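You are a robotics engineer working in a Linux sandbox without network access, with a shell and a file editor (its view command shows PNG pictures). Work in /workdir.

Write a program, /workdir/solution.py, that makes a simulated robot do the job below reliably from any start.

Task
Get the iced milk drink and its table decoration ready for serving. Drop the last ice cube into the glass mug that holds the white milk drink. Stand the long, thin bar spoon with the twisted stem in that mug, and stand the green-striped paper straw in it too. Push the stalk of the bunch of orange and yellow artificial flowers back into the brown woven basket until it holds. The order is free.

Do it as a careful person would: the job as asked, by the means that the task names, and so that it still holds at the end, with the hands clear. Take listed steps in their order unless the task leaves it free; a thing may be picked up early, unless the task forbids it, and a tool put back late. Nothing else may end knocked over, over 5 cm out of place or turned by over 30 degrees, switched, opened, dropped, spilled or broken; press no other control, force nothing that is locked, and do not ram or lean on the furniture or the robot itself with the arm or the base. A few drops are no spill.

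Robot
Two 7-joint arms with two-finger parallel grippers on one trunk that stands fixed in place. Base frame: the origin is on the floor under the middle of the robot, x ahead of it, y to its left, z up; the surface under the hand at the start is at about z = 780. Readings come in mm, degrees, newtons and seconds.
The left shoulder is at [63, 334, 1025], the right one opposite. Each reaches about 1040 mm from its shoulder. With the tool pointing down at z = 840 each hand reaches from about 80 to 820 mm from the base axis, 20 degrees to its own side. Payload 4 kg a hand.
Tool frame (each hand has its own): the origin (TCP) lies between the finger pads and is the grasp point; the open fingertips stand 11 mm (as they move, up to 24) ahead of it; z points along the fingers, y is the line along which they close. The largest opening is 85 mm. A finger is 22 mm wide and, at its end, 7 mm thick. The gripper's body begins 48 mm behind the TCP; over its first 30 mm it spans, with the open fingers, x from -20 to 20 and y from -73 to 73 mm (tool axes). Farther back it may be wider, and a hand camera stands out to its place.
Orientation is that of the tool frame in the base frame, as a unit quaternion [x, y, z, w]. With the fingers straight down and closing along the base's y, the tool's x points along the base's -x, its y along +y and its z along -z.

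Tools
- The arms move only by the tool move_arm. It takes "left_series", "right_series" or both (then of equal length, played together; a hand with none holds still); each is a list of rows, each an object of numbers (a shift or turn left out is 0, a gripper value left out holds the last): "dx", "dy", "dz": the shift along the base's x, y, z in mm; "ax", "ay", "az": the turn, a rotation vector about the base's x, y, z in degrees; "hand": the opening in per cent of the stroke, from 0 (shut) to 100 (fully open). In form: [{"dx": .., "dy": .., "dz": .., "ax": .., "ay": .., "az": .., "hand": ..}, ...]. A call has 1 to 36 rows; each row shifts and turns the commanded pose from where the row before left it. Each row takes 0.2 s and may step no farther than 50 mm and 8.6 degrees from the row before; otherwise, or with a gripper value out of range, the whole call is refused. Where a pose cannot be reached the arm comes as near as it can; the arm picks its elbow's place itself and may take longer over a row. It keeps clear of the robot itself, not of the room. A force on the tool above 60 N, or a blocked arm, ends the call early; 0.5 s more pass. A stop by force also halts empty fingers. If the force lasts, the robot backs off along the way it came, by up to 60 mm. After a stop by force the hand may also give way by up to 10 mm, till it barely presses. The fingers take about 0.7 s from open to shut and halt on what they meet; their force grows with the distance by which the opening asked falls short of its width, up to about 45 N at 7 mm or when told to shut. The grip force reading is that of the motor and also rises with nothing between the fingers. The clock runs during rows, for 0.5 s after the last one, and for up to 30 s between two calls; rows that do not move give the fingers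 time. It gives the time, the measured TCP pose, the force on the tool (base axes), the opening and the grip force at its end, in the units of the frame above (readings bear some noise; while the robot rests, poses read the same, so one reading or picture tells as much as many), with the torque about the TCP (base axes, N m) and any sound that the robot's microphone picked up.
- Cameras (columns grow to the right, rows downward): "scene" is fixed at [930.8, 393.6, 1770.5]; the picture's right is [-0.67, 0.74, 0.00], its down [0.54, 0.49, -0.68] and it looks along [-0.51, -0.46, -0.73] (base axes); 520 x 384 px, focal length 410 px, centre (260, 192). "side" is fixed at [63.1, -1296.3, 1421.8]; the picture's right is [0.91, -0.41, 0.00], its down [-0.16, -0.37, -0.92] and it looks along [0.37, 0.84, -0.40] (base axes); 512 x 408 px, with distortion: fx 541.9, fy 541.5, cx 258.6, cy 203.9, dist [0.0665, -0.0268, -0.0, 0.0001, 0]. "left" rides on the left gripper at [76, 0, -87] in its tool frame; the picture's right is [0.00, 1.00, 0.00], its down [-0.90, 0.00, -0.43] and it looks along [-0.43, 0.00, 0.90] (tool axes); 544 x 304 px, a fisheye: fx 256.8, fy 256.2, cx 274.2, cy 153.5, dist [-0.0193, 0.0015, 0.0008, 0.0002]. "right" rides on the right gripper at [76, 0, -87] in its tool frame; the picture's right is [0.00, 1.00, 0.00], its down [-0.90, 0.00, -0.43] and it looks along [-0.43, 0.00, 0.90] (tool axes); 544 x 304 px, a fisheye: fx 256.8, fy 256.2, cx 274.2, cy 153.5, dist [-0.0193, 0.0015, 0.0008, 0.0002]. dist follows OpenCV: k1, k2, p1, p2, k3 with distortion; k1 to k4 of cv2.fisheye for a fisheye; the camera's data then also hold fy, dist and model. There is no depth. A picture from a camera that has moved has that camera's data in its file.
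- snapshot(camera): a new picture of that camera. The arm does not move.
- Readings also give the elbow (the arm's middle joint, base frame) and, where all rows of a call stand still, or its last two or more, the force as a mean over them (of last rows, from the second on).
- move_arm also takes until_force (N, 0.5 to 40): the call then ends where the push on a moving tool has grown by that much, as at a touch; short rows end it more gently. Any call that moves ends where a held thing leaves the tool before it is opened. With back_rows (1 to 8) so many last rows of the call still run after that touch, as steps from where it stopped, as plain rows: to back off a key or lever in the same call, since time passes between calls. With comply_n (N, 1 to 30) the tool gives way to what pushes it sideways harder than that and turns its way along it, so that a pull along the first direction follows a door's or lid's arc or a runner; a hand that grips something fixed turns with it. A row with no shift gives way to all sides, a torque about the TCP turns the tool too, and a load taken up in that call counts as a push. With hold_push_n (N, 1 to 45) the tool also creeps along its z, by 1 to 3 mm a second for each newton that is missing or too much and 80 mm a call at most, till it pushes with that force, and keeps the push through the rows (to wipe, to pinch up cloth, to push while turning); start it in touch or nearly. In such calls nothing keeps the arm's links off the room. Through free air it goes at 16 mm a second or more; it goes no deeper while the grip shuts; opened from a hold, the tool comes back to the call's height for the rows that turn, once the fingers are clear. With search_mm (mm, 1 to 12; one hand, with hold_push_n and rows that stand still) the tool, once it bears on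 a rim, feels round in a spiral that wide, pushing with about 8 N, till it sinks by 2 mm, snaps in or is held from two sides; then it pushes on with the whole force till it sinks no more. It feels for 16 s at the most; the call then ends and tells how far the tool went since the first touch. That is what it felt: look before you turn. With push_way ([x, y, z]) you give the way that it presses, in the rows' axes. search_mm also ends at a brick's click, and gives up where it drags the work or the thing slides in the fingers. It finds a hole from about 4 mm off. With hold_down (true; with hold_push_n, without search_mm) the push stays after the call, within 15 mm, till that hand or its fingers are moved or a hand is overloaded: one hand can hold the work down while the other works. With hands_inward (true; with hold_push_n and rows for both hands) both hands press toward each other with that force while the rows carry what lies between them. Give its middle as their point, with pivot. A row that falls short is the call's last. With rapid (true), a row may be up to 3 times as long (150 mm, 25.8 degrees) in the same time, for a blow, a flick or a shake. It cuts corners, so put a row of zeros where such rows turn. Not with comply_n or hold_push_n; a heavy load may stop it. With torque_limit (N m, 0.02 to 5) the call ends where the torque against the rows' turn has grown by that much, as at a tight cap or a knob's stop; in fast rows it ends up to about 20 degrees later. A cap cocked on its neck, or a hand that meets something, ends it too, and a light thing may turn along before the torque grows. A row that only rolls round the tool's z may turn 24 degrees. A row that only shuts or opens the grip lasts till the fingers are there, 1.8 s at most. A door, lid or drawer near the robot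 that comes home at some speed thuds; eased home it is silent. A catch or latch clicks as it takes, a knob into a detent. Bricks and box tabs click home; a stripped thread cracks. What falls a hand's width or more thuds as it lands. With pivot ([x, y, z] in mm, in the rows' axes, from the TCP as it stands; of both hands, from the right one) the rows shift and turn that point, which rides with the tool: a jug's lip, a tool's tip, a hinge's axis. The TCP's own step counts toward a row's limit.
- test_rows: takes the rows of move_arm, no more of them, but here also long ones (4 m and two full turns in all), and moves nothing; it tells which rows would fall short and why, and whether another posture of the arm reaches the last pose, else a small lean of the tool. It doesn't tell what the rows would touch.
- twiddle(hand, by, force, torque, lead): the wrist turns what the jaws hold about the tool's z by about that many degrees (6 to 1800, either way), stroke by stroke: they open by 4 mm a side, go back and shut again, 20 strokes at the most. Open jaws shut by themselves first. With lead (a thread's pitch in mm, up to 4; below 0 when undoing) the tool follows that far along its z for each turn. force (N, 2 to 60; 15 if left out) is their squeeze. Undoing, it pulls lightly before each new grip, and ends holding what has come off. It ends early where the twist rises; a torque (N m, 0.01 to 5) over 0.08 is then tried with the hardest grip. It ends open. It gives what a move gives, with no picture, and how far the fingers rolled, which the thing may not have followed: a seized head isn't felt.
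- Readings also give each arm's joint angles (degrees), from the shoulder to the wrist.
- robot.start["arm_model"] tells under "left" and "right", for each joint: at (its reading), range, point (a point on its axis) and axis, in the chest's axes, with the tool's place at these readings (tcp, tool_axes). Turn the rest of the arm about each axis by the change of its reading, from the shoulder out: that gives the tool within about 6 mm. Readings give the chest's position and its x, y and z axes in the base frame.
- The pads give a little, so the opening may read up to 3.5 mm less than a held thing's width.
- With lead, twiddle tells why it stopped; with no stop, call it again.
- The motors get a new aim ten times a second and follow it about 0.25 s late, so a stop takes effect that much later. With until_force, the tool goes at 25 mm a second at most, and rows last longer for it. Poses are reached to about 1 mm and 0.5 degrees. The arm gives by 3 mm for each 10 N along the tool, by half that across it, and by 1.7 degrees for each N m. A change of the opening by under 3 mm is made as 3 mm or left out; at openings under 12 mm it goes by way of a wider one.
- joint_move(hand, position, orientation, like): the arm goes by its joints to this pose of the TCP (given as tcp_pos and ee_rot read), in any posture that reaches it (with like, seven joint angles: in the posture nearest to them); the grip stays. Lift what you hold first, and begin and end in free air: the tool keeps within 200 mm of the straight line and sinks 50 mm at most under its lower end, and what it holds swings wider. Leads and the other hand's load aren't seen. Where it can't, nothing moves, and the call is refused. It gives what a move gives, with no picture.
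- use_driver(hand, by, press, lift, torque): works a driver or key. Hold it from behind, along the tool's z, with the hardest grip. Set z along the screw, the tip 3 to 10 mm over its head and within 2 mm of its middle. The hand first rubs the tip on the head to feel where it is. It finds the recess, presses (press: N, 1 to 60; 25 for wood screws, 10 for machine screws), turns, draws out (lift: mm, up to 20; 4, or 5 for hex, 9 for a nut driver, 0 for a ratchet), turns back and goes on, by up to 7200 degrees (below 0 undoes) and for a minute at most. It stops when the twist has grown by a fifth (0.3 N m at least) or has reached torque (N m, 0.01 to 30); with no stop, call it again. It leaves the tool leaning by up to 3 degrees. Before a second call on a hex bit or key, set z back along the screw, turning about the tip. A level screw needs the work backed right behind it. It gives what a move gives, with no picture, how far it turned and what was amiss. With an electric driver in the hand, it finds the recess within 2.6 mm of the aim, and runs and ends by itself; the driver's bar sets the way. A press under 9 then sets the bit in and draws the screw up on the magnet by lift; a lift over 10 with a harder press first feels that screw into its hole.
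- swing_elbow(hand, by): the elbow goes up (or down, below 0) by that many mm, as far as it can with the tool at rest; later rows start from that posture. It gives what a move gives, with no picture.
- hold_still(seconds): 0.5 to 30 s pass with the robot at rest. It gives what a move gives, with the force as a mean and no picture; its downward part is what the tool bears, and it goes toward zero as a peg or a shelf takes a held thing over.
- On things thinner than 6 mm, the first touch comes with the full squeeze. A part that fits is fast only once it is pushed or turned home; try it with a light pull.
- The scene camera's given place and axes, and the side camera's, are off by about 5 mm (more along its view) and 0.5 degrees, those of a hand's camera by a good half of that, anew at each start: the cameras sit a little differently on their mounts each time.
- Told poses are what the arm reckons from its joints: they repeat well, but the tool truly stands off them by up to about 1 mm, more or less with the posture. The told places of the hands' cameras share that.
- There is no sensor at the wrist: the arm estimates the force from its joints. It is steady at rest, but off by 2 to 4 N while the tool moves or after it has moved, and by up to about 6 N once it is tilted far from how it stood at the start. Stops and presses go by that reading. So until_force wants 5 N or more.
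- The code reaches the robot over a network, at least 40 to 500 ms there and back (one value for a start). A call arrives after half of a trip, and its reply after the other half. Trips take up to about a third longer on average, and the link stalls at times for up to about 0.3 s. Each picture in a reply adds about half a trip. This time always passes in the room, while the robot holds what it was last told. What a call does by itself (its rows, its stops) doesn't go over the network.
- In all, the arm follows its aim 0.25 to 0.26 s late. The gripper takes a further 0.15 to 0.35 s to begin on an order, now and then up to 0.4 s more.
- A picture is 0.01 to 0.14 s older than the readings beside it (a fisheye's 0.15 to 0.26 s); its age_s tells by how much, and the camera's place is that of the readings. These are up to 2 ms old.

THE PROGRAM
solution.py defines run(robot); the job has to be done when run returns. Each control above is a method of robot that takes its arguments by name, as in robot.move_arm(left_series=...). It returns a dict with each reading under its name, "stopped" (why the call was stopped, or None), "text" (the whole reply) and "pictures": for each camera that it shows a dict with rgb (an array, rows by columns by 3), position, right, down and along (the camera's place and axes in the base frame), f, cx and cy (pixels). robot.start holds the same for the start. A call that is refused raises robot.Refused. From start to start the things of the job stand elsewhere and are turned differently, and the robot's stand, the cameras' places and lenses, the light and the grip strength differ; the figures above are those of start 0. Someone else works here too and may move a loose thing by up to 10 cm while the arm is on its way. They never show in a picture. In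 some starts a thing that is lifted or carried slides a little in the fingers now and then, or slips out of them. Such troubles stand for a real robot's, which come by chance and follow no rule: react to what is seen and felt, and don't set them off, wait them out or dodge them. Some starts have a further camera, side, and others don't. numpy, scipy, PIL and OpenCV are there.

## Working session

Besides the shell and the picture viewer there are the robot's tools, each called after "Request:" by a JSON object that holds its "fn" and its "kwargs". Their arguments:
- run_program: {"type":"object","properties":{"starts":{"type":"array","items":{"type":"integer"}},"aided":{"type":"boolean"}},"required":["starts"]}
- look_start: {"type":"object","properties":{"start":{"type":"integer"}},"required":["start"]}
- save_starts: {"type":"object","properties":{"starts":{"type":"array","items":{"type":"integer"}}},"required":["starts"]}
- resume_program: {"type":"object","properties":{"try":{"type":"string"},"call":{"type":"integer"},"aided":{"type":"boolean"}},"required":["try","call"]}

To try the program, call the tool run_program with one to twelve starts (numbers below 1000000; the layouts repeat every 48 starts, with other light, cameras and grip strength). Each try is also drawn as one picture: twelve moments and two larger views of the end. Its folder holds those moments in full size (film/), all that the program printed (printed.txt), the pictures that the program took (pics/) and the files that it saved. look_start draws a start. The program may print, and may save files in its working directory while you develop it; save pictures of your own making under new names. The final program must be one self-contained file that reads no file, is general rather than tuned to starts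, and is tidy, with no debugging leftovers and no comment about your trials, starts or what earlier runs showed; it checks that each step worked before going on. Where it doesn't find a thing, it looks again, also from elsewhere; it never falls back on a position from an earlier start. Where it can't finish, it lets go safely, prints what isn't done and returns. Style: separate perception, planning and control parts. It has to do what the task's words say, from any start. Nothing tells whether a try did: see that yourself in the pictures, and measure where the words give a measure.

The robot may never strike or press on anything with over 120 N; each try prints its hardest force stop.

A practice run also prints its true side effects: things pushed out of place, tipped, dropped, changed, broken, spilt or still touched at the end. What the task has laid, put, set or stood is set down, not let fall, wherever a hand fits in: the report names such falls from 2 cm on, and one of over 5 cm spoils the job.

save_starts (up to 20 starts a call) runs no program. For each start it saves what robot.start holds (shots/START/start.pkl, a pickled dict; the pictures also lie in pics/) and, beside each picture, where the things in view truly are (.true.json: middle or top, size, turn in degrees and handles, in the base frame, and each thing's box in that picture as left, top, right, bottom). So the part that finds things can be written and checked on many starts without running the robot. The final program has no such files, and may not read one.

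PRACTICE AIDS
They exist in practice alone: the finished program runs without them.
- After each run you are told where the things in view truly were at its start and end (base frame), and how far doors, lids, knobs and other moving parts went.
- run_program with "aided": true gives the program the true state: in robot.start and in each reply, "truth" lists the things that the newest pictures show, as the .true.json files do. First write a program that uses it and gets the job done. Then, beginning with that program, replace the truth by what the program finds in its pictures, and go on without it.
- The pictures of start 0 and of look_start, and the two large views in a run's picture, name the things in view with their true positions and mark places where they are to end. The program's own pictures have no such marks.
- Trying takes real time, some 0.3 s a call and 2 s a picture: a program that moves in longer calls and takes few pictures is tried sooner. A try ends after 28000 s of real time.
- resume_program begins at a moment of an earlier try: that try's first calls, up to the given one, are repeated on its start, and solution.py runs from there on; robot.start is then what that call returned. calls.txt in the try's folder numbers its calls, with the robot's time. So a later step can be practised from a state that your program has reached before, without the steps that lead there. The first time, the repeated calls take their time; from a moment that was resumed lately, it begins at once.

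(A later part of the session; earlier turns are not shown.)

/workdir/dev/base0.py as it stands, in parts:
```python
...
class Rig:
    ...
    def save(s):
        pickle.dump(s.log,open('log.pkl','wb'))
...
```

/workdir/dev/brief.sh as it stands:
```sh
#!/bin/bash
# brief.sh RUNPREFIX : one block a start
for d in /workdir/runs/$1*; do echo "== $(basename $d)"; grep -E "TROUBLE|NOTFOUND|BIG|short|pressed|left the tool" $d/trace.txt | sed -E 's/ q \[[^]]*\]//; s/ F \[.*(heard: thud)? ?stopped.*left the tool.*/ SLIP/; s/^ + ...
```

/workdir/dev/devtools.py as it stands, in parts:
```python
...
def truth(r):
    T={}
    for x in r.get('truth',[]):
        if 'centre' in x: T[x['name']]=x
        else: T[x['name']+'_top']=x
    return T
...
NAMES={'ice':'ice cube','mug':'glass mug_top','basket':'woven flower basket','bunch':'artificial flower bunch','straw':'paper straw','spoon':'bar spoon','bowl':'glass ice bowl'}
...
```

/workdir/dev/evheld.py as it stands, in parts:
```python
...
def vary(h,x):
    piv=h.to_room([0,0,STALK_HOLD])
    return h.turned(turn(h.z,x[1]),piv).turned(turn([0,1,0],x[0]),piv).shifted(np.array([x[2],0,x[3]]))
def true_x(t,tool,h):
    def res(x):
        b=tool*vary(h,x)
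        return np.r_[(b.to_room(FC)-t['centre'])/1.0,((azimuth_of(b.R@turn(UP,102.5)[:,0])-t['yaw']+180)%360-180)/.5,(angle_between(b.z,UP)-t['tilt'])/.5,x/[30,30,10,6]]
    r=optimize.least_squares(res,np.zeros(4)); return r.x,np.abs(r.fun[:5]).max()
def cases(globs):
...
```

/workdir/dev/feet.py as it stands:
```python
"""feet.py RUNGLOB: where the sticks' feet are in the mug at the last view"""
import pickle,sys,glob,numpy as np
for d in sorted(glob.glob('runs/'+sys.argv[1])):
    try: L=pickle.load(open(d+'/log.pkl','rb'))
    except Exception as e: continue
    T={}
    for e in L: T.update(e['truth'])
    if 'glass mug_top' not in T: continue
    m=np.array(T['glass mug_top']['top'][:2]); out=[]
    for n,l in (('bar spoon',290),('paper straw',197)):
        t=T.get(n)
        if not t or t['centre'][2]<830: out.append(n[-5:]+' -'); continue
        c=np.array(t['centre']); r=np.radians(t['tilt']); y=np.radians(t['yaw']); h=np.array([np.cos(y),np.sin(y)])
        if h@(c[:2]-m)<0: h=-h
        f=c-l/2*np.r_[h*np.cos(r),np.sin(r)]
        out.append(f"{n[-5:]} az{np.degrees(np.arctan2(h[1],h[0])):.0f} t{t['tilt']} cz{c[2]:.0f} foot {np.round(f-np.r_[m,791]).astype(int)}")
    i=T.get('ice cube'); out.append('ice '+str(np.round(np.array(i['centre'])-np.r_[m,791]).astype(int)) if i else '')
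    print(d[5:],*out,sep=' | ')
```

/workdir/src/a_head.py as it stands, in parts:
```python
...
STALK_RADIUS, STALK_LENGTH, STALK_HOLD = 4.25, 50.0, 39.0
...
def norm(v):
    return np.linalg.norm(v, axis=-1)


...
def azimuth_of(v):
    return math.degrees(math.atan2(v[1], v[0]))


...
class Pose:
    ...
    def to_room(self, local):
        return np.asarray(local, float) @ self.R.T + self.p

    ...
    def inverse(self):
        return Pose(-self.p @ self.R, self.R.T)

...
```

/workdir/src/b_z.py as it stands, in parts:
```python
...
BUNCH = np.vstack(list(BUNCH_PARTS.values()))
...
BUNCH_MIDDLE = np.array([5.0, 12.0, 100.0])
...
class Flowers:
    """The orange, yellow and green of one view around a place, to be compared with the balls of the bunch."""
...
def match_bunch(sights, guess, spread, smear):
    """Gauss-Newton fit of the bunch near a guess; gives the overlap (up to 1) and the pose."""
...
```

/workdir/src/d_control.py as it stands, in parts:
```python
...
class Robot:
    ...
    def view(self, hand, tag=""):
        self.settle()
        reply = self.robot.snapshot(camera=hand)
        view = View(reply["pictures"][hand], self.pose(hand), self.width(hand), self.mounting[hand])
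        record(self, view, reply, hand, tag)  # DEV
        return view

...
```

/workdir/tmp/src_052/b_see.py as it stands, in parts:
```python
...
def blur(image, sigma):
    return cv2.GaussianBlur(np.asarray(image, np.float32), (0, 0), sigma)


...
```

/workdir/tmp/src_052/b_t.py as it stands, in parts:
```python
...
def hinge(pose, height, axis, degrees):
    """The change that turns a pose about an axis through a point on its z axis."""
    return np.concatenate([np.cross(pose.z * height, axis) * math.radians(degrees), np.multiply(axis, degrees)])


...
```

Request:
{"fn": "run_program", "kwargs": {"starts": [104,105,113,114,115,116,117,118,120,131], "aided": true}}

```text
start 104: the program ran to its end; ended at 1079 s after 574 calls; force stops 0; side effects: none; picture: runs/053_start104/film.png
truly, at the start (base frame, mm): ice cube middle [772.0, -324.0, 796.0], turned 143.0 degrees; glass mug middle [333.0, -4.0, 846.0], turned 93.0 degrees; bar spoon middle [376.0, -302.0, 784.0], turned 43.0 degrees; glass mug top [334.0, -28.0, 791.0], turned 93.0 degrees; paper straw middle [481.0, -146.0, 783.0], turned -163.0 degrees; woven flower basket middle [657.0, -208.0, 826.0], turned 86.0 degrees; clear plastic tub middle [650.0, 50.0, 812.0], turned -88.0 degrees; coconut jelly middle [649.0, 50.0, 790.0]; artificial flower bunch middle [428.0, 254.0, 836.0], turned -138.0 degrees; spoon middle [620.0, -370.0, 789.0], turned -4.0 degrees; teaspoon middle [590.0, -540.0, 787.0], turned 5.0 degrees; serving spoon middle [650.0, -435.0, 791.0], turned 3.0 degrees
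truly, at the end (base frame, mm): ice cube middle [315.0, -21.0, 835.0], turned 164.0 degrees; glass mug middle [333.0, -5.0, 846.0], turned 93.0 degrees; bar spoon middle [325.0, 11.0, 917.0], turned -75.0 degrees; glass mug top [334.0, -28.0, 791.0], turned 93.0 degrees; paper straw middle [340.0, -7.0, 880.0], turned 115.0 degrees; woven flower basket middle [654.0, -203.0, 826.0], turned 85.0 degrees; artificial flower bunch middle [447.0, 258.0, 836.0], turned -126.0 degrees; dial middle [590.0, -640.0, 828.0], turned to 0.0 degrees (shut 0.0, open 355.0)
truly, parts that move: dial turns from 0 (shut) to 355 (open) degrees: 0 at the start, 0 to 0 on the way, 0 at the end; golden syrup bottle flip lid turns from 0 (shut) to 150 (open) degrees: -0 at the start, -0 to -0 on the way, -0 at the end; kitchen scale tare button slides from 0 (shut) to 2 (open) mm: -0 at the start, -0 to -0 on the way, -0 at the end
bunch: the bunch has turned between the fingers
bunch: the stalk does not slide down the hole
bunch: the stalk does not slide down the hole
bunch: the bunch has turned between the fingers
bunch: the bunch has turned between the fingers
bunch: the bunch has turned between the fingers
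bunch: the bunch has turned between the fingers
Not done: push the flowers into the basket

start 105: the program ran to its end; ended at 633 s after 341 calls; force stops 0; side effects: none; picture: runs/053_start105/film.png
truly, at the start (base frame, mm): ice cube middle [872.0, -275.0, 796.0], turned 143.0 degrees; glass mug middle [465.0, 50.0, 846.0], turned -50.0 degrees; bar spoon middle [437.0, -293.0, 784.0], turned -97.0 degrees; glass mug top [450.0, 68.0, 791.0], turned -50.0 degrees; paper straw middle [590.0, -85.0, 783.0], turned 77.0 degrees; woven flower basket middle [939.0, -119.0, 826.0], turned -139.0 degrees; artificial flower bunch middle [528.0, 304.0, 836.0], turned -138.0 degrees
truly, at the end (base frame, mm): ice cube middle [429.0, 81.0, 834.0], turned -118.0 degrees; glass mug middle [465.0, 50.0, 846.0], turned -50.0 degrees; bar spoon middle [449.0, 108.0, 917.0], turned -88.0 degrees; glass mug top [450.0, 68.0, 791.0], turned -50.0 degrees; paper straw middle [458.0, 95.0, 899.0], turned -89.0 degrees; woven flower basket middle [915.0, -98.0, 826.0], turned -144.0 degrees
truly, parts that move: golden syrup bottle flip lid turns from 0 (shut) to 150 (open) degrees: -0 at the start, -0 to -0 on the way, -0 at the end; dial turns from 0 (shut) to 355 (open) degrees: 0 at the start, 0 to 0 on the way, 0 at the end
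The drink and its decoration are ready.

start 113: the program ran to its end; ended at 733 s after 397 calls; force stops 0; side effects: none; picture: runs/053_start113/film.png
truly, at the start (base frame, mm): ice cube middle [822.0, -324.0, 796.0], turned 143.0 degrees; glass mug middle [522.0, -64.0, 846.0], turned 179.0 degrees; bar spoon middle [334.0, -448.0, 784.0], turned -76.0 degrees; glass mug top [546.0, -64.0, 791.0], turned 179.0 degrees; paper straw middle [529.0, -203.0, 783.0], turned -48.0 degrees; woven flower basket middle [828.0, -190.0, 826.0], turned 103.0 degrees; artificial flower bunch middle [478.0, 254.0, 836.0], turned -138.0 degrees; clear plastic tub middle [700.0, 50.0, 812.0], turned -88.0 degrees; coconut jelly middle [699.0, 50.0, 790.0]
truly, at the end (base frame, mm): ice cube middle [542.0, -43.0, 835.0], turned -166.0 degrees; glass mug middle [522.0, -64.0, 846.0], turned 179.0 degrees; bar spoon middle [556.0, -25.0, 916.0], turned -104.0 degrees; glass mug top [546.0, -64.0, 791.0], turned 179.0 degrees; paper straw middle [552.0, -50.0, 881.0], turned 98.0 degrees; woven flower basket middle [829.0, -176.0, 826.0], turned 109.0 degrees
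truly, parts that move: golden syrup bottle flip lid turns from 0 (shut) to 150 (open) degrees: -0 at the start, -0 to -0 on the way, -0 at the end; dial turns from 0 (shut) to 355 (open) degrees: 0 at the start, 0 to 0 on the way, 0 at the end; kitchen scale tare button slides from 0 (shut) to 2 (open) mm: -0 at the start, -0 to -0 on the way, -0 at the end
bunch: the bunch has turned between the fingers
bunch: the bunch has slipped out of the left hand
The drink and its decoration are ready.

start 114: the program ran to its end; ended at 542 s after 320 calls; force stops 0; side effects: none; picture: runs/053_start114/film.png
truly, at the start (base frame, mm): ice cube middle [872.0, -324.0, 796.0], turned 143.0 degrees; glass mug middle [550.0, 124.0, 846.0], turned -12.0 degrees; bar spoon middle [553.0, -443.0, 784.0], turned 94.0 degrees; glass mug top [527.0, 129.0, 791.0], turned -12.0 degrees; paper straw middle [551.0, -172.0, 783.0], turned 71.0 degrees; woven flower basket middle [870.0, -184.0, 826.0], turned -84.0 degrees; artificial flower bunch middle [479.0, 258.0, 825.0], turned -133.0 degrees
truly, at the end (base frame, mm): ice cube middle [517.0, 145.0, 835.0], turned 89.0 degrees; glass mug middle [550.0, 124.0, 846.0], turned -12.0 degrees; bar spoon middle [527.0, 170.0, 916.0], turned -89.0 degrees; paper straw middle [513.0, 147.0, 880.0], turned 89.0 degrees; woven flower basket middle [876.0, -185.0, 826.0], turned -80.0 degrees
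truly, parts that move: golden syrup bottle flip lid turns from 0 (shut) to 150 (open) degrees: -0 at the start, -0 to -0 on the way, -0 at the end; dial turns from 0 (shut) to 355 (open) degrees: 0 at the start, 0 to 0 on the way, 0 at the end; kitchen scale tare button slides from 0 (shut) to 2 (open) mm: -0 at the start, -0 to -0 on the way, -0 at the end
ice: the fingers meet something on their way to the ice
The drink and its decoration are ready.

start 115: the program ran to its end; ended at 719 s after 395 calls; force stops 0; side effects: flower basket was pushed out of place; picture: runs/053_start115/film.png
truly, at the start (base frame, mm): ice cube middle [822.0, -324.0, 796.0], turned 143.0 degrees; glass mug middle [493.0, -17.0, 846.0], turned -11.0 degrees; bar spoon middle [339.0, -456.0, 784.0], turned 80.0 degrees; glass mug top [470.0, -12.0, 791.0], turned -11.0 degrees; paper straw middle [487.0, -471.0, 783.0], turned -76.0 degrees; woven flower basket middle [635.0, -226.0, 826.0], turned -176.0 degrees; artificial flower bunch middle [478.0, 254.0, 836.0], turned -138.0 degrees; clear plastic tub middle [700.0, 50.0, 812.0], turned -88.0 degrees; coconut jelly middle [699.0, 50.0, 790.0]
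truly, at the end (base frame, mm): ice cube middle [457.0, 4.0, 835.0], turned 135.0 degrees; glass mug middle [493.0, -17.0, 846.0], turned -11.0 degrees; bar spoon middle [474.0, 28.0, 917.0], turned -97.0 degrees; glass mug top [470.0, -12.0, 791.0], turned -11.0 degrees; paper straw middle [482.0, 6.0, 879.0], turned -89.0 degrees; woven flower basket middle [614.0, -175.0, 826.0], turned -175.0 degrees
truly, parts that move: golden syrup bottle flip lid turns from 0 (shut) to 150 (open) degrees: -0 at the start, -0 to -0 on the way, -0 at the end; dial turns from 0 (shut) to 355 (open) degrees: 0 at the start, 0 to 0 on the way, 0 at the end; kitchen scale tare button slides from 0 (shut) to 2 (open) mm: -0 at the start, -0 to -0 on the way, -0 at the end
bunch: the stalk does not slide down the hole
bunch: the left arm finds no way to where it is needed
bunch: the right arm finds no way to where it is needed
bunch: the left arm finds no way to where it is needed
bunch: the right arm finds no way to where it is needed
bunch: the left arm finds no way to where it is needed
Not done: push the flowers into the basket

start 116: the program ran to its end; ended at 908 s after 488 calls; force stops 0; side effects: flower basket tipped; flower basket was pushed out of place; picture: runs/053_start116/film.png
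truly, at the start (base frame, mm): ice cube middle [872.0, -275.0, 796.0], turned 143.0 degrees; glass mug middle [503.0, 89.0, 846.0], turned 76.0 degrees; bar spoon middle [386.0, -175.0, 784.0], turned 95.0 degrees; glass mug top [497.0, 66.0, 791.0], turned 76.0 degrees; paper straw middle [587.0, -192.0, 783.0], turned -5.0 degrees; woven flower basket middle [929.0, -126.0, 826.0], turned -157.0 degrees; artificial flower bunch middle [528.0, 304.0, 836.0], turned -138.0 degrees; clear plastic tub middle [750.0, 100.0, 812.0], turned -88.0 degrees; coconut jelly middle [749.0, 100.0, 790.0]
truly, at the end (base frame, mm): ice cube middle [482.0, 77.0, 835.0], turned 158.0 degrees; glass mug middle [503.0, 89.0, 846.0], turned 76.0 degrees; bar spoon middle [500.0, 106.0, 917.0], turned -94.0 degrees; glass mug top [497.0, 66.0, 791.0], turned 76.0 degrees; paper straw middle [510.0, 85.0, 880.0], turned 96.0 degrees; woven flower basket middle [764.0, -84.0, 836.0], turned -109.0 degrees
truly, parts that move: golden syrup bottle flip lid turns from 0 (shut) to 150 (open) degrees: -0 at the start, -0 to -0 on the way, -0 at the end; dial turns from 0 (shut) to 355 (open) degrees: 0 at the start, 0 to 0 on the way, 0 at the end
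bunch: the bunch has turned between the fingers
bunch: the left arm finds no way to where it is needed
bunch: the bunch is not seen where it was
bunch: the bunch is not seen where it was
bunch: the bunch is not seen where it was
bunch: the bunch is not seen where it was
Not done: push the flowers into the basket

start 117: the program ran to its end; ended at 688 s after 350 calls; force stops 0; side effects: none; picture: runs/053_start117/film.png
truly, at the start (base frame, mm): ice cube middle [772.0, -274.0, 796.0], turned 143.0 degrees; glass mug middle [433.0, 147.0, 846.0], turned 127.0 degrees; bar spoon middle [391.0, -90.0, 784.0], turned 173.0 degrees; glass mug top [447.0, 128.0, 791.0], turned 127.0 degrees; paper straw middle [432.0, -300.0, 783.0], turned -66.0 degrees; woven flower basket middle [757.0, -136.0, 826.0], turned 83.0 degrees; artificial flower bunch middle [428.0, 304.0, 836.0], turned -138.0 degrees
truly, at the end (base frame, mm): ice cube middle [439.0, 145.0, 835.0], turned 129.0 degrees; glass mug middle [433.0, 147.0, 846.0], turned 127.0 degrees; bar spoon middle [445.0, 168.0, 916.0], turned -84.0 degrees; glass mug top [447.0, 128.0, 791.0], turned 127.0 degrees; paper straw middle [432.0, 145.0, 880.0], turned -88.0 degrees; woven flower basket middle [754.0, -134.0, 826.0], turned 78.0 degrees; dial middle [590.0, -590.0, 828.0], turned to 0.0 degrees (shut 0.0, open 355.0); kitchen timer middle [590.0, -590.0, 797.0], turned -90.0 degrees
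truly, parts that move: dial turns from 0 (shut) to 355 (open) degrees: 0 at the start, 0 to 0 on the way, 0 at the end; golden syrup bottle flip lid turns from 0 (shut) to 150 (open) degrees: -0 at the start, -0 to -0 on the way, -0 at the end; kitchen scale tare button slides from 0 (shut) to 2 (open) mm: -0 at the start, -0 to -0 on the way, -0 at the end
spoon: the spoon has slipped out of the right hand
The drink and its decoration are ready.

start 118: the program ran to its end; ended at 595 s after 349 calls; force stops 0; side effects: none; picture: runs/053_start118/film.png
truly, at the start (base frame, mm): ice cube middle [822.0, -274.0, 796.0], turned 143.0 degrees; glass mug middle [342.0, -57.0, 846.0], turned 98.0 degrees; bar spoon middle [378.0, -297.0, 784.0], turned 64.0 degrees; glass mug top [345.0, -80.0, 791.0], turned 98.0 degrees; paper straw middle [552.0, -135.0, 783.0], turned 40.0 degrees; woven flower basket middle [870.0, -132.0, 826.0], turned -48.0 degrees; artificial flower bunch middle [478.0, 304.0, 836.0], turned -138.0 degrees; clear plastic tub middle [700.0, 100.0, 812.0], turned -88.0 degrees; coconut jelly middle [699.0, 100.0, 790.0]
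truly, at the end (base frame, mm): ice cube middle [328.0, -68.0, 835.0], turned 149.0 degrees; glass mug middle [342.0, -57.0, 846.0], turned 98.0 degrees; bar spoon middle [339.0, -40.0, 916.0], turned -82.0 degrees; glass mug top [345.0, -80.0, 791.0], turned 98.0 degrees; paper straw middle [352.0, -59.0, 880.0], turned 110.0 degrees; woven flower basket middle [868.0, -124.0, 826.0], turned -41.0 degrees
truly, parts that move: golden syrup bottle flip lid turns from 0 (shut) to 150 (open) degrees: -0 at the start, -0 to -0 on the way, -0 at the end; dial turns from 0 (shut) to 355 (open) degrees: 0 at the start, 0 to 0 on the way, 0 at the end
The drink and its decoration are ready.

start 120: the program ran to its end; ended at 570 s after 279 calls; force stops 0; side effects: none; picture: runs/053_start120/film.png
truly, at the start (base frame, mm): ice cube middle [822.0, -324.0, 796.0], turned 143.0 degrees; glass mug middle [485.0, 87.0, 846.0], turned -16.0 degrees; bar spoon middle [397.0, -298.0, 784.0], turned 112.0 degrees; glass mug top [462.0, 93.0, 791.0], turned -16.0 degrees; paper straw middle [520.0, -207.0, 783.0], turned 93.0 degrees; woven flower basket middle [851.0, -194.0, 826.0], turned 94.0 degrees; artificial flower bunch middle [478.0, 254.0, 836.0], turned -138.0 degrees; clear plastic tub middle [700.0, 50.0, 812.0], turned -88.0 degrees; coconut jelly middle [699.0, 50.0, 790.0]
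truly, at the end (base frame, mm): glass mug middle [485.0, 87.0, 846.0], turned -16.0 degrees; bar spoon middle [464.0, 134.0, 916.0], turned -91.0 degrees; glass mug top [462.0, 93.0, 791.0], turned -16.0 degrees; paper straw middle [473.0, 113.0, 880.0], turned 100.0 degrees; woven flower basket middle [840.0, -193.0, 826.0], turned 97.0 degrees
truly, parts that move: golden syrup bottle flip lid turns from 0 (shut) to 150 (open) degrees: -0 at the start, -0 to -0 on the way, -0 at the end; dial turns from 0 (shut) to 355 (open) degrees: 0 at the start, 0 to 0 on the way, 0 at the end
The drink and its decoration are ready.

start 131: the program ran to its end; ended at 567 s after 288 calls; force stops 0; side effects: none; picture: runs/053_start131/film.png
truly, at the start (base frame, mm): ice cube middle [822.0, -324.0, 796.0], turned 143.0 degrees; glass mug middle [457.0, -28.0, 846.0], turned -93.0 degrees; bar spoon middle [401.0, -258.0, 784.0], turned 105.0 degrees; glass mug top [458.0, -4.0, 791.0], turned -93.0 degrees; paper straw middle [553.0, -199.0, 783.0], turned -39.0 degrees; woven flower basket middle [705.0, -223.0, 826.0], turned 1.0 degrees; artificial flower bunch middle [478.0, 254.0, 836.0], turned -138.0 degrees; clear plastic tub middle [700.0, 50.0, 812.0], turned -88.0 degrees; coconut jelly middle [699.0, 50.0, 790.0]
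truly, at the end (base frame, mm): ice cube middle [441.0, 7.0, 835.0], turned 151.0 degrees; glass mug middle [457.0, -28.0, 846.0], turned -93.0 degrees; bar spoon middle [460.0, 37.0, 916.0], turned -93.0 degrees; glass mug top [458.0, -4.0, 791.0], turned -93.0 degrees; paper straw middle [468.0, 15.0, 880.0], turned -83.0 degrees; woven flower basket middle [707.0, -222.0, 826.0], turned 0.0 degrees
truly, parts that move: golden syrup bottle flip lid turns from 0 (shut) to 150 (open) degrees: -0 at the start, -0 to -0 on the way, -0 at the end; dial turns from 0 (shut) to 355 (open) degrees: 0 at the start, 0 to 0 on the way, 0 at the end; kitchen scale tare button slides from 0 (shut) to 2 (open) mm: -0 at the start, -0 to -0 on the way, -0 at the end
spoon: the spoon is not seen where it was
The drink and its decoration are ready.
```

```bash
cd /workdir; dev/brief.sh 053 520; python dev/feet.py '053*'
```

```text
== 053_start104
TROUBLE the bunch has turned between the fingers;FOUND bunch [450. 232. 851.] err [ 6.7 -3.2  4.6] BIG 0.81;sh-0.2;TROUBLE the stalk does not slide down the hole;sh0.3;TROUBLE the stalk does not slide down the hole;TROUBLE the bunch has turned between the fingers;TROUBLE the bunch has turned between the fingers;FOUND bunch [457. 234. 850.] err [ 5.6 -4.5  4.6] BIG 0.82;TROUBLE the bunch has turned between the fingers;TROUBLE the bunch has turned between the fingers;

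== 053_start105
NOTFOUND basket None true [ 939. -119.  826.] 0.60;NOTFOUND basket None true [ 939. -119.  826.] 0.45;sh2.2;[290.6] rows left 1 p [928.9, -106.2, 881.6] SLIP;pr7.3False;pr-0.2True;FOUND straw [449.  98. 884.] err [ -9.3   2.6 -15. ] BIG 0.29;

== 053_start113
sh8.9;sh8.5;sh8.6;TROUBLE the bunch has turned between the fingers;FOUND bunch [505. 237. 844.] err [ 6.4 -5.5 -1.5] BIG 0.80;[353.4] rows left 17 p [465.2, 281.9, 880.4] SLIP;TROUBLE the bunch has slipped out of the left hand;sh0.2;pr-3.0True;[480.8] rows right 6 p [789.9, -188.9, 967.9] SLIP;FOUND straw [555. -34. 888.] err [ 2.8 15.7  6.7] BIG 0.38;

== 053_start114
[139.4] rows right 10 p [845.9, -358.5, 990.6] F [0.4, 0.4, 0.0] w 38.1 0.1 right hand out of reach,;TROUBLE the fingers meet something on their way to the ice;sh-0.7;[282.5] rows right 1 p [850.1, -199.8, 991.0] SLIP;pr1.9True;

== 053_start115
sh6.9;sh-0.5;FOUND bunch [ 623. -236.  931.] err [-3.4  7.4 -2.5] BIG 0.77;TROUBLE the stalk does not slide down the hole;sh0.2;[450.3] rows left 9 p [632.8, -174.9, 897.6] SLIP;pr-10.6False;TROUBLE the left arm finds no way to where it is needed;TROUBLE the right arm finds no way to where it is needed;TROUBLE the left arm finds no way to where it is needed;TROUBLE the right arm finds no way to where it is needed;TROUBLE the left arm finds no way to where it is needed;

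== 053_start116
TROUBLE the bunch has turned between the fingers;FOUND bunch [550. 278. 849.] err [ 6.6 -6.   2.7] BIG 0.80;sh8.0;sh-0.5;pr-4.6True;NOTFOUND bunch None true [715. -99. 850.] 0.48;NOTFOUND bunch None true [715. -99. 850.] 0.17;NOTFOUND bunch None true [715. -99. 850.] 0.00;NOTFOUND bunch None true [715. -99. 850.] 0.70;NOTFOUND bunch None true [715. -99. 850.] 0.00;NOTFOUND bunch None true [715. -99. 850.] 0.00;NOTFOUND bunch None true [715. -99. 850.] 0.23;NOTFOUND bunch None true [715. -99. 850.] 0.53;TROUBLE the 

== 053_start117
NOTFOUND spoon None true [391. -90. 784.] 0.27;sh-0.1;[290.8] rows right 1 p [725.5, -131.0, 1104.2] F [0.3, 1.4, 0.5] w 45.6 0.0 right hand out of reach,;pr-2.0True;NOTFOUND spoon None true [391. -90. 784.] 0.22;NOTFOUND spoon None true [391. -90. 784.] 0.27;[427.9] rows right 17 p [456.4, -99.9, 854.2] SLIP;TROUBLE the spoon has slipped out of the right hand;

== 053_start118
sh-0.6;pr9.3False;pr1.7True;

== 053_start120
sh-0.2;pr-0.1True;[315.4] rows right 7 p [804.4, -194.4, 976.3] SLIP;

== 053_start131
FOUND bunch [493. 227. 845.] err [ 0.7 -7.5 -0. ] BIG 0.81;sh-0.2;pr-0.6True;NOTFOUND spoon None true [ 456. -242.  784.] 0.25;TROUBLE the spoon is not seen where it was;FOUND straw [469.  22. 883.] err [1.5 6.9 3. ] BIG 0.62;

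053_start104 | spoon az105 t61 cz917 foot [  9 -29  -1] | straw az115 t63 cz880 foot [ 25 -20   1] | ice [-19   7  44]
053_start105 | spoon az92 t61 cz917 foot [  1 -30  -1] | straw az91 t57 cz899 foot [  9 -27  25] | ice [-20  13  43]
053_start113 | spoon az76 t61 cz916 foot [ -7 -29  -2] | straw az98 t64 cz881 foot [ 12 -29   1] | ice [-4 21 44]
053_start114 | spoon az91 t61 cz916 foot [  1 -29  -2] | straw az89 t64 cz880 foot [-15 -25   0] | ice [-10  16  44]
053_start115 | spoon az83 t61 cz917 foot [ -5 -30  -1] | straw az91 t63 cz879 foot [ 13 -27   0] | ice [-13  16  44]
053_start116 | spoon az86 t61 cz917 foot [ -2 -30  -1] | straw az96 t63 cz880 foot [ 18 -25   1] | ice [-15  11  44]
053_start117 | spoon az96 t61 cz916 foot [  5 -30  -2] | straw az92 t63 cz880 foot [-13 -28   1] | ice [-8 17 44]
053_start118 | spoon az98 t60 cz916 foot [  4 -32  -1] | straw az110 t63 cz880 foot [ 22 -21   1] | ice [-17  12  44]
053_start120 | spoon az89 t60 cz916 foot [  1 -31  -1] | straw az100 t71 cz880 foot [ 17 -12  -4] | ice [-15  14  44]
053_start131 | spoon az87 t61 cz916 foot [ -2 -29  -2] | straw az97 t66 cz880 foot [ 15 -21  -1] | ice [-17  11  44]
```

```bash
cd /workdir; for s in 104 115 116; do echo == $s; grep -E "TROUBLE|FOUND (bunch|basket)|followed|short|slid|pressed" runs/053_start$s/trace.txt | sed -E 's/array//g; s/^ +//; s/ +/ /g; s/\. /./g; s/scores (\S+).*/\1/; s/(0\.[0-9]{2})[0-9]+$/\1/' | cut -c1-80 | head -${N:-42}; done
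```

```text
== 104
FOUND basket [ 658.-209.842.] err [ 0.7 -0.8] 0.53
FOUND bunch [442.234.848.] err [0.4 0.1 1.9] 0.87
FOUND bunch [443.234.848.] err [1.4 0.3 2.5] 0.88
FOUND bunch [446.230.850.] err [ 4.1 -4.7 4.6] 0.82
followed (([0.7, 0., 3.4]), ([ 1., 1., -0.])) 0.84
followed (([2., 0.1, 6.9]), ([ 1., 3., -0.])) 0.82
TROUBLE the bunch has turned between the fingers
FOUND bunch [444.233.850.] err [2.6 0.6 3.6] 0.83
FOUND bunch [443.233.848.] err [ 1.-0.1 2.1] 0.88
FOUND bunch [450.232.851.] err [ 6.7 -3.2 4.6] BIG 0.81
followed (([-0.1, 0.1, 1.6]), ([ 1., 1., -0.])) 0.84
followed (([1.7, 0.9, 3.7]), ([14., -0., -4.])) 0.80
FOUND basket [ 657.-208.842.] err [-0.5 -0.2] 0.71
followed (([1.3, 1.7, 3.2]), ([13., -1., -4.])) 0.80
FOUND basket [ 657.-209.842.] err [-0.4 -1.] 0.71
short -0.2 [2.5, -1.7, 0.0]
FOUND bunch [ 659.-229.933.] err [-1.9 1.2 0.7] 0.84
FOUND bunch [ 658.-228.930.] err [-4.4.2 -1.3] 0.80
slid to 24.4
TROUBLE the stalk does not slide down the hole
FOUND bunch [441.234.846.] err [-1.4 -0.1 0.7] 0.89
FOUND bunch [443.235.847.] err [0.1 0.3 1.6] 0.88
FOUND bunch [442.231.848.] err [-0.9 -3.5 2.1] 0.84
followed (([0.4, 0., 1.3]), ([ 0., 0., -0.])) 0.86
followed (([2.3, 0., 5.4]), ([ 0., 3., -0.])) 0.85
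FOUND basket [ 657.-207.842.] err [-0.4 -0.1] 0.70
followed (([2.7, 0.1, 5.5]), ([ 0., 3., -0.])) 0.86
FOUND basket [ 655.-208.842.] err [-1.6 -1.5] 0.68
short 0.3 [2.8, -2.2, 0.7]
FOUND bunch [ 652.-225.934.] err [-1.5 2.1.6] 0.86
FOUND bunch [ 651.-224.932.] err [-3.9 4.5 0.4] 0.81
slid to 25.8
TROUBLE the stalk does not slide down the hole
FOUND bunch [447.241.846.] err [-1.-0.1 1.] 0.89
FOUND bunch [449.242.847.] err [0.9 0.6 2.1] 0.87
FOUND bunch [449.238.848.] err [ 0.2 -3.7 2.4] 0.84
followed (([1.4, 0., 2.9]), ([ 0., 1., -0.])) 0.86
followed (([ 4., -0.1, 7.6]), ([-2., 1., 1.])) 0.80
TROUBLE the bunch has turned between the fingers
FOUND bunch [444.235.849.] err [ 3.3 -0.2.6] 0.84
FOUND bunch [444.235.848.] err [ 2.-0.2 2.2] 0.88
FOUND bunch [448.232.850.] err [ 4.9 -4.7 4.6] 0.83
== 115
FOUND basket [ 635.-226.842.] err [-0.3 -0.3] 0.55
FOUND bunch [492.235.846.] err [0.5 1.3 0.6] 0.85
FOUND bunch [492.236.846.] err [1.1 2.2 0.7] 0.87
FOUND bunch [495.232.848.] err [ 2.7 -2.3 2.7] 0.83
followed (([0.1, 0.1, 1.4]), ([ 1., 0., -0.])) 0.83
followed (([2.9, 0.4, 4.8]), ([ 2., 3., -1.])) 0.79
FOUND basket [ 635.-225.842.] err [-0.4 1.4] 0.73
followed (([1.9, 0.6, 3.5]), ([ 2., 2., -1.])) 0.80
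FOUND basket [ 634.-223.842.] err [-0.5 2.5] 0.69
short 6.9 [1.3, 3.1, 8.4]
followed (([0.9, 1.3, 0.]), ([ 6., -2., -2.])) 0.80
FOUND basket [ 635.-216.842.] err [-0.5 2.2] 0.72
short -0.5 [-0.5, 4.5, 2.9]
FOUND bunch [ 624.-238.934.] err [-1.4 3.-0.8] 0.84
FOUND bunch [ 623.-236.931.] err [-3.4 7.4 -2.5] BIG 0.77
slid to 28.5
TROUBLE the stalk does not slide down the hole
FOUND bunch [500.239.847.] err [0.9 2.4 1.6] 0.88
FOUND bunch [500.240.847.] err [0.7 3.2 1.7] 0.87
FOUND bunch [497.239.850.] err [-1.5 0.7 4.2] 0.74
followed (([1., 0., 1.7]), ([ 0., 1., -0.])) 0.73
followed (([ 1.1, -0., 3.1]), ([-1., 2., 0.])) 0.69
FOUND basket [ 635.-220.842.] err [-0.9 1.6] 0.71
followed (([ 1.3, -0.1, 2.3]), ([-1., 2., 0.])) 0.72
FOUND basket [ 634.-220.842.] err [-1.9 2.3] 0.71
short 0.2 [-0.4, 4.5, -0.9]
FOUND bunch [ 631.-221.937.] err [-0.6 2.1 -1.8] 0.86
FOUND bunch [ 630.-221.937.] err [-1.5 2.9 -1.8] 0.80
slid to -10.6
pressed to -10.6 False 0.0
FOUND bunch [ 667.-306.826.] err [ 2.8 0.7 -1.] 0.79
TROUBLE the left arm finds no way to where it is needed
TROUBLE the right arm finds no way to where it is needed
TROUBLE the left arm finds no way to where it is needed
TROUBLE the right arm finds no way to where it is needed
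TROUBLE the left arm finds no way to where it is needed
== 116
FOUND basket [ 929.-127.842.] err [-0.4 -0.6] 0.36
FOUND bunch [542.284.848.] err [ 1.1 -0.4 1.9] 0.86
FOUND bunch [542.283.847.] err [ 0.9 -0.6 1.1] 0.85
FOUND bunch [545.278.847.] err [ 2.6 -6.3 1.5] 0.81
followed (([2.3, 0., 4.]), ([ 0., 2., -0.])) 0.83
followed (([4.6, 0.1, 8.4]), ([ 1., 5., -0.])) 0.78
TROUBLE the bunch has turned between the fingers
FOUND bunch [544.282.850.] err [2.7 0.9 2.7] 0.82
FOUND bunch [544.282.847.] err [2.2 0.4 1.1] 0.86
FOUND bunch [550.278.849.] err [ 6.6 -6.2.7] BIG 0.80
followed (([-0.1, 0.1, 1.]), ([ 1., 0., -0.])) 0.81
followed (([1.5, 0.2, 6.2]), ([ 1., 3., -0.])) 0.77
FOUND basket [ 929.-125.842.] err [-0.2 0.8] 0.71
followed (([1.3, 0.3, 5.4]), ([ 1., 3., -0.])) 0.77
FOUND basket [ 928.-125.842.] err [-0.8 1.2] 0.69
short 8.0 [-1.6, 1.2, 4.3]
followed (([0.9, 0.3, 4.6]), ([ 0., 2., -0.])) 0.78
FOUND basket [ 923.-122.842.] err [-1.4 0.5] 0.69
short -0.5 [-0.9, 0.2, -1.5]
FOUND bunch [ 930.-143.933.] err [-0.8 2.4 -1.5] 0.82
FOUND bunch [ 930.-143.932.] err [-1.3.5 -2.4] 0.77
slid to 14.2
pressed to -4.6 True 8.1
NOTFOUND bunch None true [715.-99.850.] 0.48
NOTFOUND bunch None true [715.-99.850.] 0.17
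NOTFOUND bunch None true [715.-99.850.] 0.00
NOTFOUND bunch None true [715.-99.850.] 0.70
NOTFOUND bunch None true [715.-99.850.] 0.00
NOTFOUND bunch None true [715.-99.850.] 0.00
NOTFOUND bunch None true [715.-99.850.] 0.23
NOTFOUND bunch None true [715.-99.850.] 0.53
FOUND bunch [694.-88.862.] err [0.0.4 1.8] 0.73
TROUBLE the left arm finds no way to where it is needed
NOTFOUND bunch None true [715.-99.850.] 0.59
TROUBLE the bunch is not seen where it was
FOUND bunch [694.-87.861.] err [0.2 1.3 1.2] 0.72
NOTFOUND bunch None true [715.-99.850.] 0.70
TROUBLE the bunch is not seen where it was
FOUND bunch [694.-88.863.] err [0.0.7 2.9] 0.73
FOUND bunch [697.-84.860.] err [3.6 3.4 2.3] 0.72
FOUND bunch [695.-87.861.] err [1.8 1.8 2.9] 0.76
NOTFOUND bunch None true [714.-89.849.] 0.69
```

```bash
cd /workdir; cat > tmp/h2.py <<'E'
exec(open('/workdir/dev/evheld.py').read())
def fit(v,h,scales):
    pose=v.tool*h; y=v.tool.R[:,1]
    for pitch,smear in ((6,9),(3,0)):
        spread=np.array([hinge(pose,STALK_HOLD,y,scales[0]),hinge(pose,STALK_HOLD,pose.z,scales[1]),[*(pose.z*scales[2]),0,0,0],[*(np.cross(y,pose.z)*scales[3]),0,0,0]])
        s,pose=match_bunch([Flowers(v,pose.to_room(BUNCH_MIDDLE),pitch)],pose,spread,smear)
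    b=v.tool.inverse()*pose
    return optimize.least_squares(lambda x:(vary(h,x).to_room(BUNCH[:,:3])-b.to_room(BUNCH[:,:3])).ravel(),np.zeros(4)).x
def flow(before,view):
    flowers=(blur(before.flowers.sum(2),3)>0.75).astype(np.uint8)
    start=spots=cv2.goodFeaturesToTrack(before.detail,150,0.02,9,mask=flowers)
    there=cv2.calcOpticalFlowPyrLK(before.detail,view.detail,start,None)[0]
    back=cv2.calcOpticalFlowPyrLK(view.detail,before.detail,there,None)[0]
    ok=norm(back-start)[:,0]<1.5
    return ok.mean(),np.median(norm(there-start)[ok]) if ok.any() else 99
rows=[]
for c in cases(['053*','051_start10[456]']):
    first=None
    for v in c['views']:
        t=v.truth.get(NAMES['bunch'])
        if v.tag in('entered','handover','put back') or not t: continue
        tx,e=true_x(t,v.tool,c['h']); a=fit(v,c['h'],(6,6,3,2)); b=fit(v,c['h'],(6,6,.01,.01))
        if first is None: first=(v,tx,a,b); print(c['d'],round(azimuth_of(-c['h'].inverse().z)),'first',tx.round(0)); continue
        f=flow(first[0],v); rows.append(np.r_[tx-first[1],a-first[2],(b-first[3])[:2],f])
        if v.tag!='held bunch' and c['d'][-3:] in('104','116','115','113') and c['d'][2]=='3': print('   ',v.k,'true',rows[-1][:4].round(0),'4dof',rows[-1][4:8].round(0),'2dof',rows[-1][8:10].round(0),'flow',np.round(f,1))
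R=np.array(rows); np.save('tmp/h2.npy',R)
print(len(R),'true rms',R[:,:4].std(0),'err4',(R[:,4:8]-R[:,:4]).mean(0),(R[:,4:8]-R[:,:4]).std(0),'err2',(R[:,8:10]-R[:,:2]).mean(0),(R[:,8:10]-R[:,:2]).std(0))
E
python tmp/h2.py | sed -E 's/ +/ /g; s/\. / /g; s/\.\]/]/g; s/-0\b/0/g'
```

```text
053_start104 -50 first [-2 0 -1 -1]
 23 true [ 2 -2 0 3] 4dof [3 1 1 4] 2dof [0 0] flow [0.8 1.8]
053_start104 -50 first [-2 -1 0 1]
 33 true [-1 9 0 2] 4dof [0 14 2 4] 2dof [-3 14] flow [ 0.2 13.1]
 34 true [-1 10 0 2] 4dof [-1 14 1 3] 2dof [-3 14] flow [ 0.2 14.8]
053_start104 -40 first [-1 1 -1 1]
 51 true [ 1 -2 0 1] 4dof [3 0 2 4] 2dof [ 0 -1] flow [0.8 1.5]
 52 true [ 1 -2 0 1] 4dof [1 0 1 3] 2dof [0 -1] flow [0.8 1.8]
053_start104 -40 first [ 0 0 -1 1]
 69 true [-5 -6 0 2] 4dof [ 1 -2 4 7] 2dof [-3 -2] flow [ 0.3 15.3]
053_start104 -50 first [-2 -1 -1 -1]
 79 true [1 3 1 3] 4dof [3 8 3 5] 2dof [-1 7] flow [ 0.5 10.8]
053_start104 -50 first [-1 -1 -1 1]
 89 true [0 2 1 1] 4dof [4 5 3 5] 2dof [0 6] flow [0.6 9.1]
053_start104 -50 first [-1 -2 0 1]
 99 true [0 3 -1 1] 4dof [3 7 2 4] 2dof [0 5] flow [ 0.5 11.9]
053_start105 -40 first [-3 -1 -1 2]
053_start113 -50 first [-1 -2 0 0]
 23 true [-1 6 -1 0] 4dof [0 6 1 0] 2dof [-1 7] flow [0.5 7.9]
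 24 true [-1 6 0 0] 4dof [0 8 0 3] 2dof [-2 8] flow [0.5 8.2]
 26 true [0 7 0 1] 4dof [0 8 0 2] 2dof [-2 8] flow [0.4 8.8]
 28 true [-1 7 -1 1] 4dof [-1 9 0 2] 2dof [-2 9] flow [0.4 8.9]
 30 true [-1 7 -1 1] 4dof [-1 9 0 2] 2dof [-2 9] flow [0.3 8.4]
053_start113 -50 first [-3 -1 -1 -1]
053_start113 -70 first [ 0 -1 0 -2]
 47 true [0 -1 -1 0] 4dof [ 0 0 0 -1] 2dof [ 1 0] flow [0.7 0.8]
 48 true [0 0 0 1] 4dof [0 1 0 0] 2dof [0 1] flow [0.7 0.8]
053_start114 -70 first [ 1 0 0 1]
053_start115 -50 first [-1 -1 2 1]
 23 true [ 0 0 0 0] 4dof [3 3 3 4] 2dof [0 3] flow [0.8 1.8]
 24 true [0 0 0 1] 4dof [2 3 2 3] 2dof [0 3] flow [0.8 2.3]
 26 true [-3 3 0 1] 4dof [-3 6 1 1] 2dof [-3 7] flow [ 0.3 10.5]
053_start115 50 first [0 1 3 2]
 43 true [ 0 1 0 1] 4dof [ 2 -1 1 1] 2dof [ 1 -1] flow [0.8 1.9]
 44 true [0 0 1 0] 4dof [ 2 -1 2 2] 2dof [ 0 -1] flow [0.7 2.3]
053_start116 -40 first [-1 -1 0 1]
 23 true [0 -1 0 0] 4dof [5 1 3 4] 2dof [1 0] flow [0.9 1.1]
053_start116 -50 first [-3 1 -1 -2]
 33 true [ 1 -4 0 2] 4dof [3 1 1 4] 2dof [1 0] flow [0.8 1.3]
 34 true [ 1 -4 0 2] 4dof [2 1 0 3] 2dof [ 1 0] flow [0.8 1.3]
 36 true [ 1 -4 1 2] 4dof [2 0 0 3] 2dof [ 1 0] flow [0.8 1.9]
053_start117 -50 first [-1 -1 0 1]
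053_start118 -40 first [-1 -1 -1 2]
053_start120 -50 first [ 0 -2 0 1]
053_start131 -50 first [-1 -2 0 1]
051_start104 -50 first [-2 -2 -1 1]
051_start104 -70 first [ 1 0 0 -1]
051_start105 -40 first [-2 0 -2 2]
051_start105 -50 first [ 1 0 -1 1]
051_start105 -60 first [ 1 0 0 1]
051_start105 -60 first [ 1 0 1 0]
051_start105 50 first [0 3 3 3]
051_start105 50 first [-2 2 -3 -2]
051_start105 50 first [-2 2 -3 -2]
051_start106 -40 first [-1 0 -2 -2]
82 true rms [1.934 4.079 0.854 0.816] err4 [0.692 1.23 0.832 0.581] [1.194 1.769 1.24 1.486] err2 [0.031 1.113] [0.852 1.497]
```

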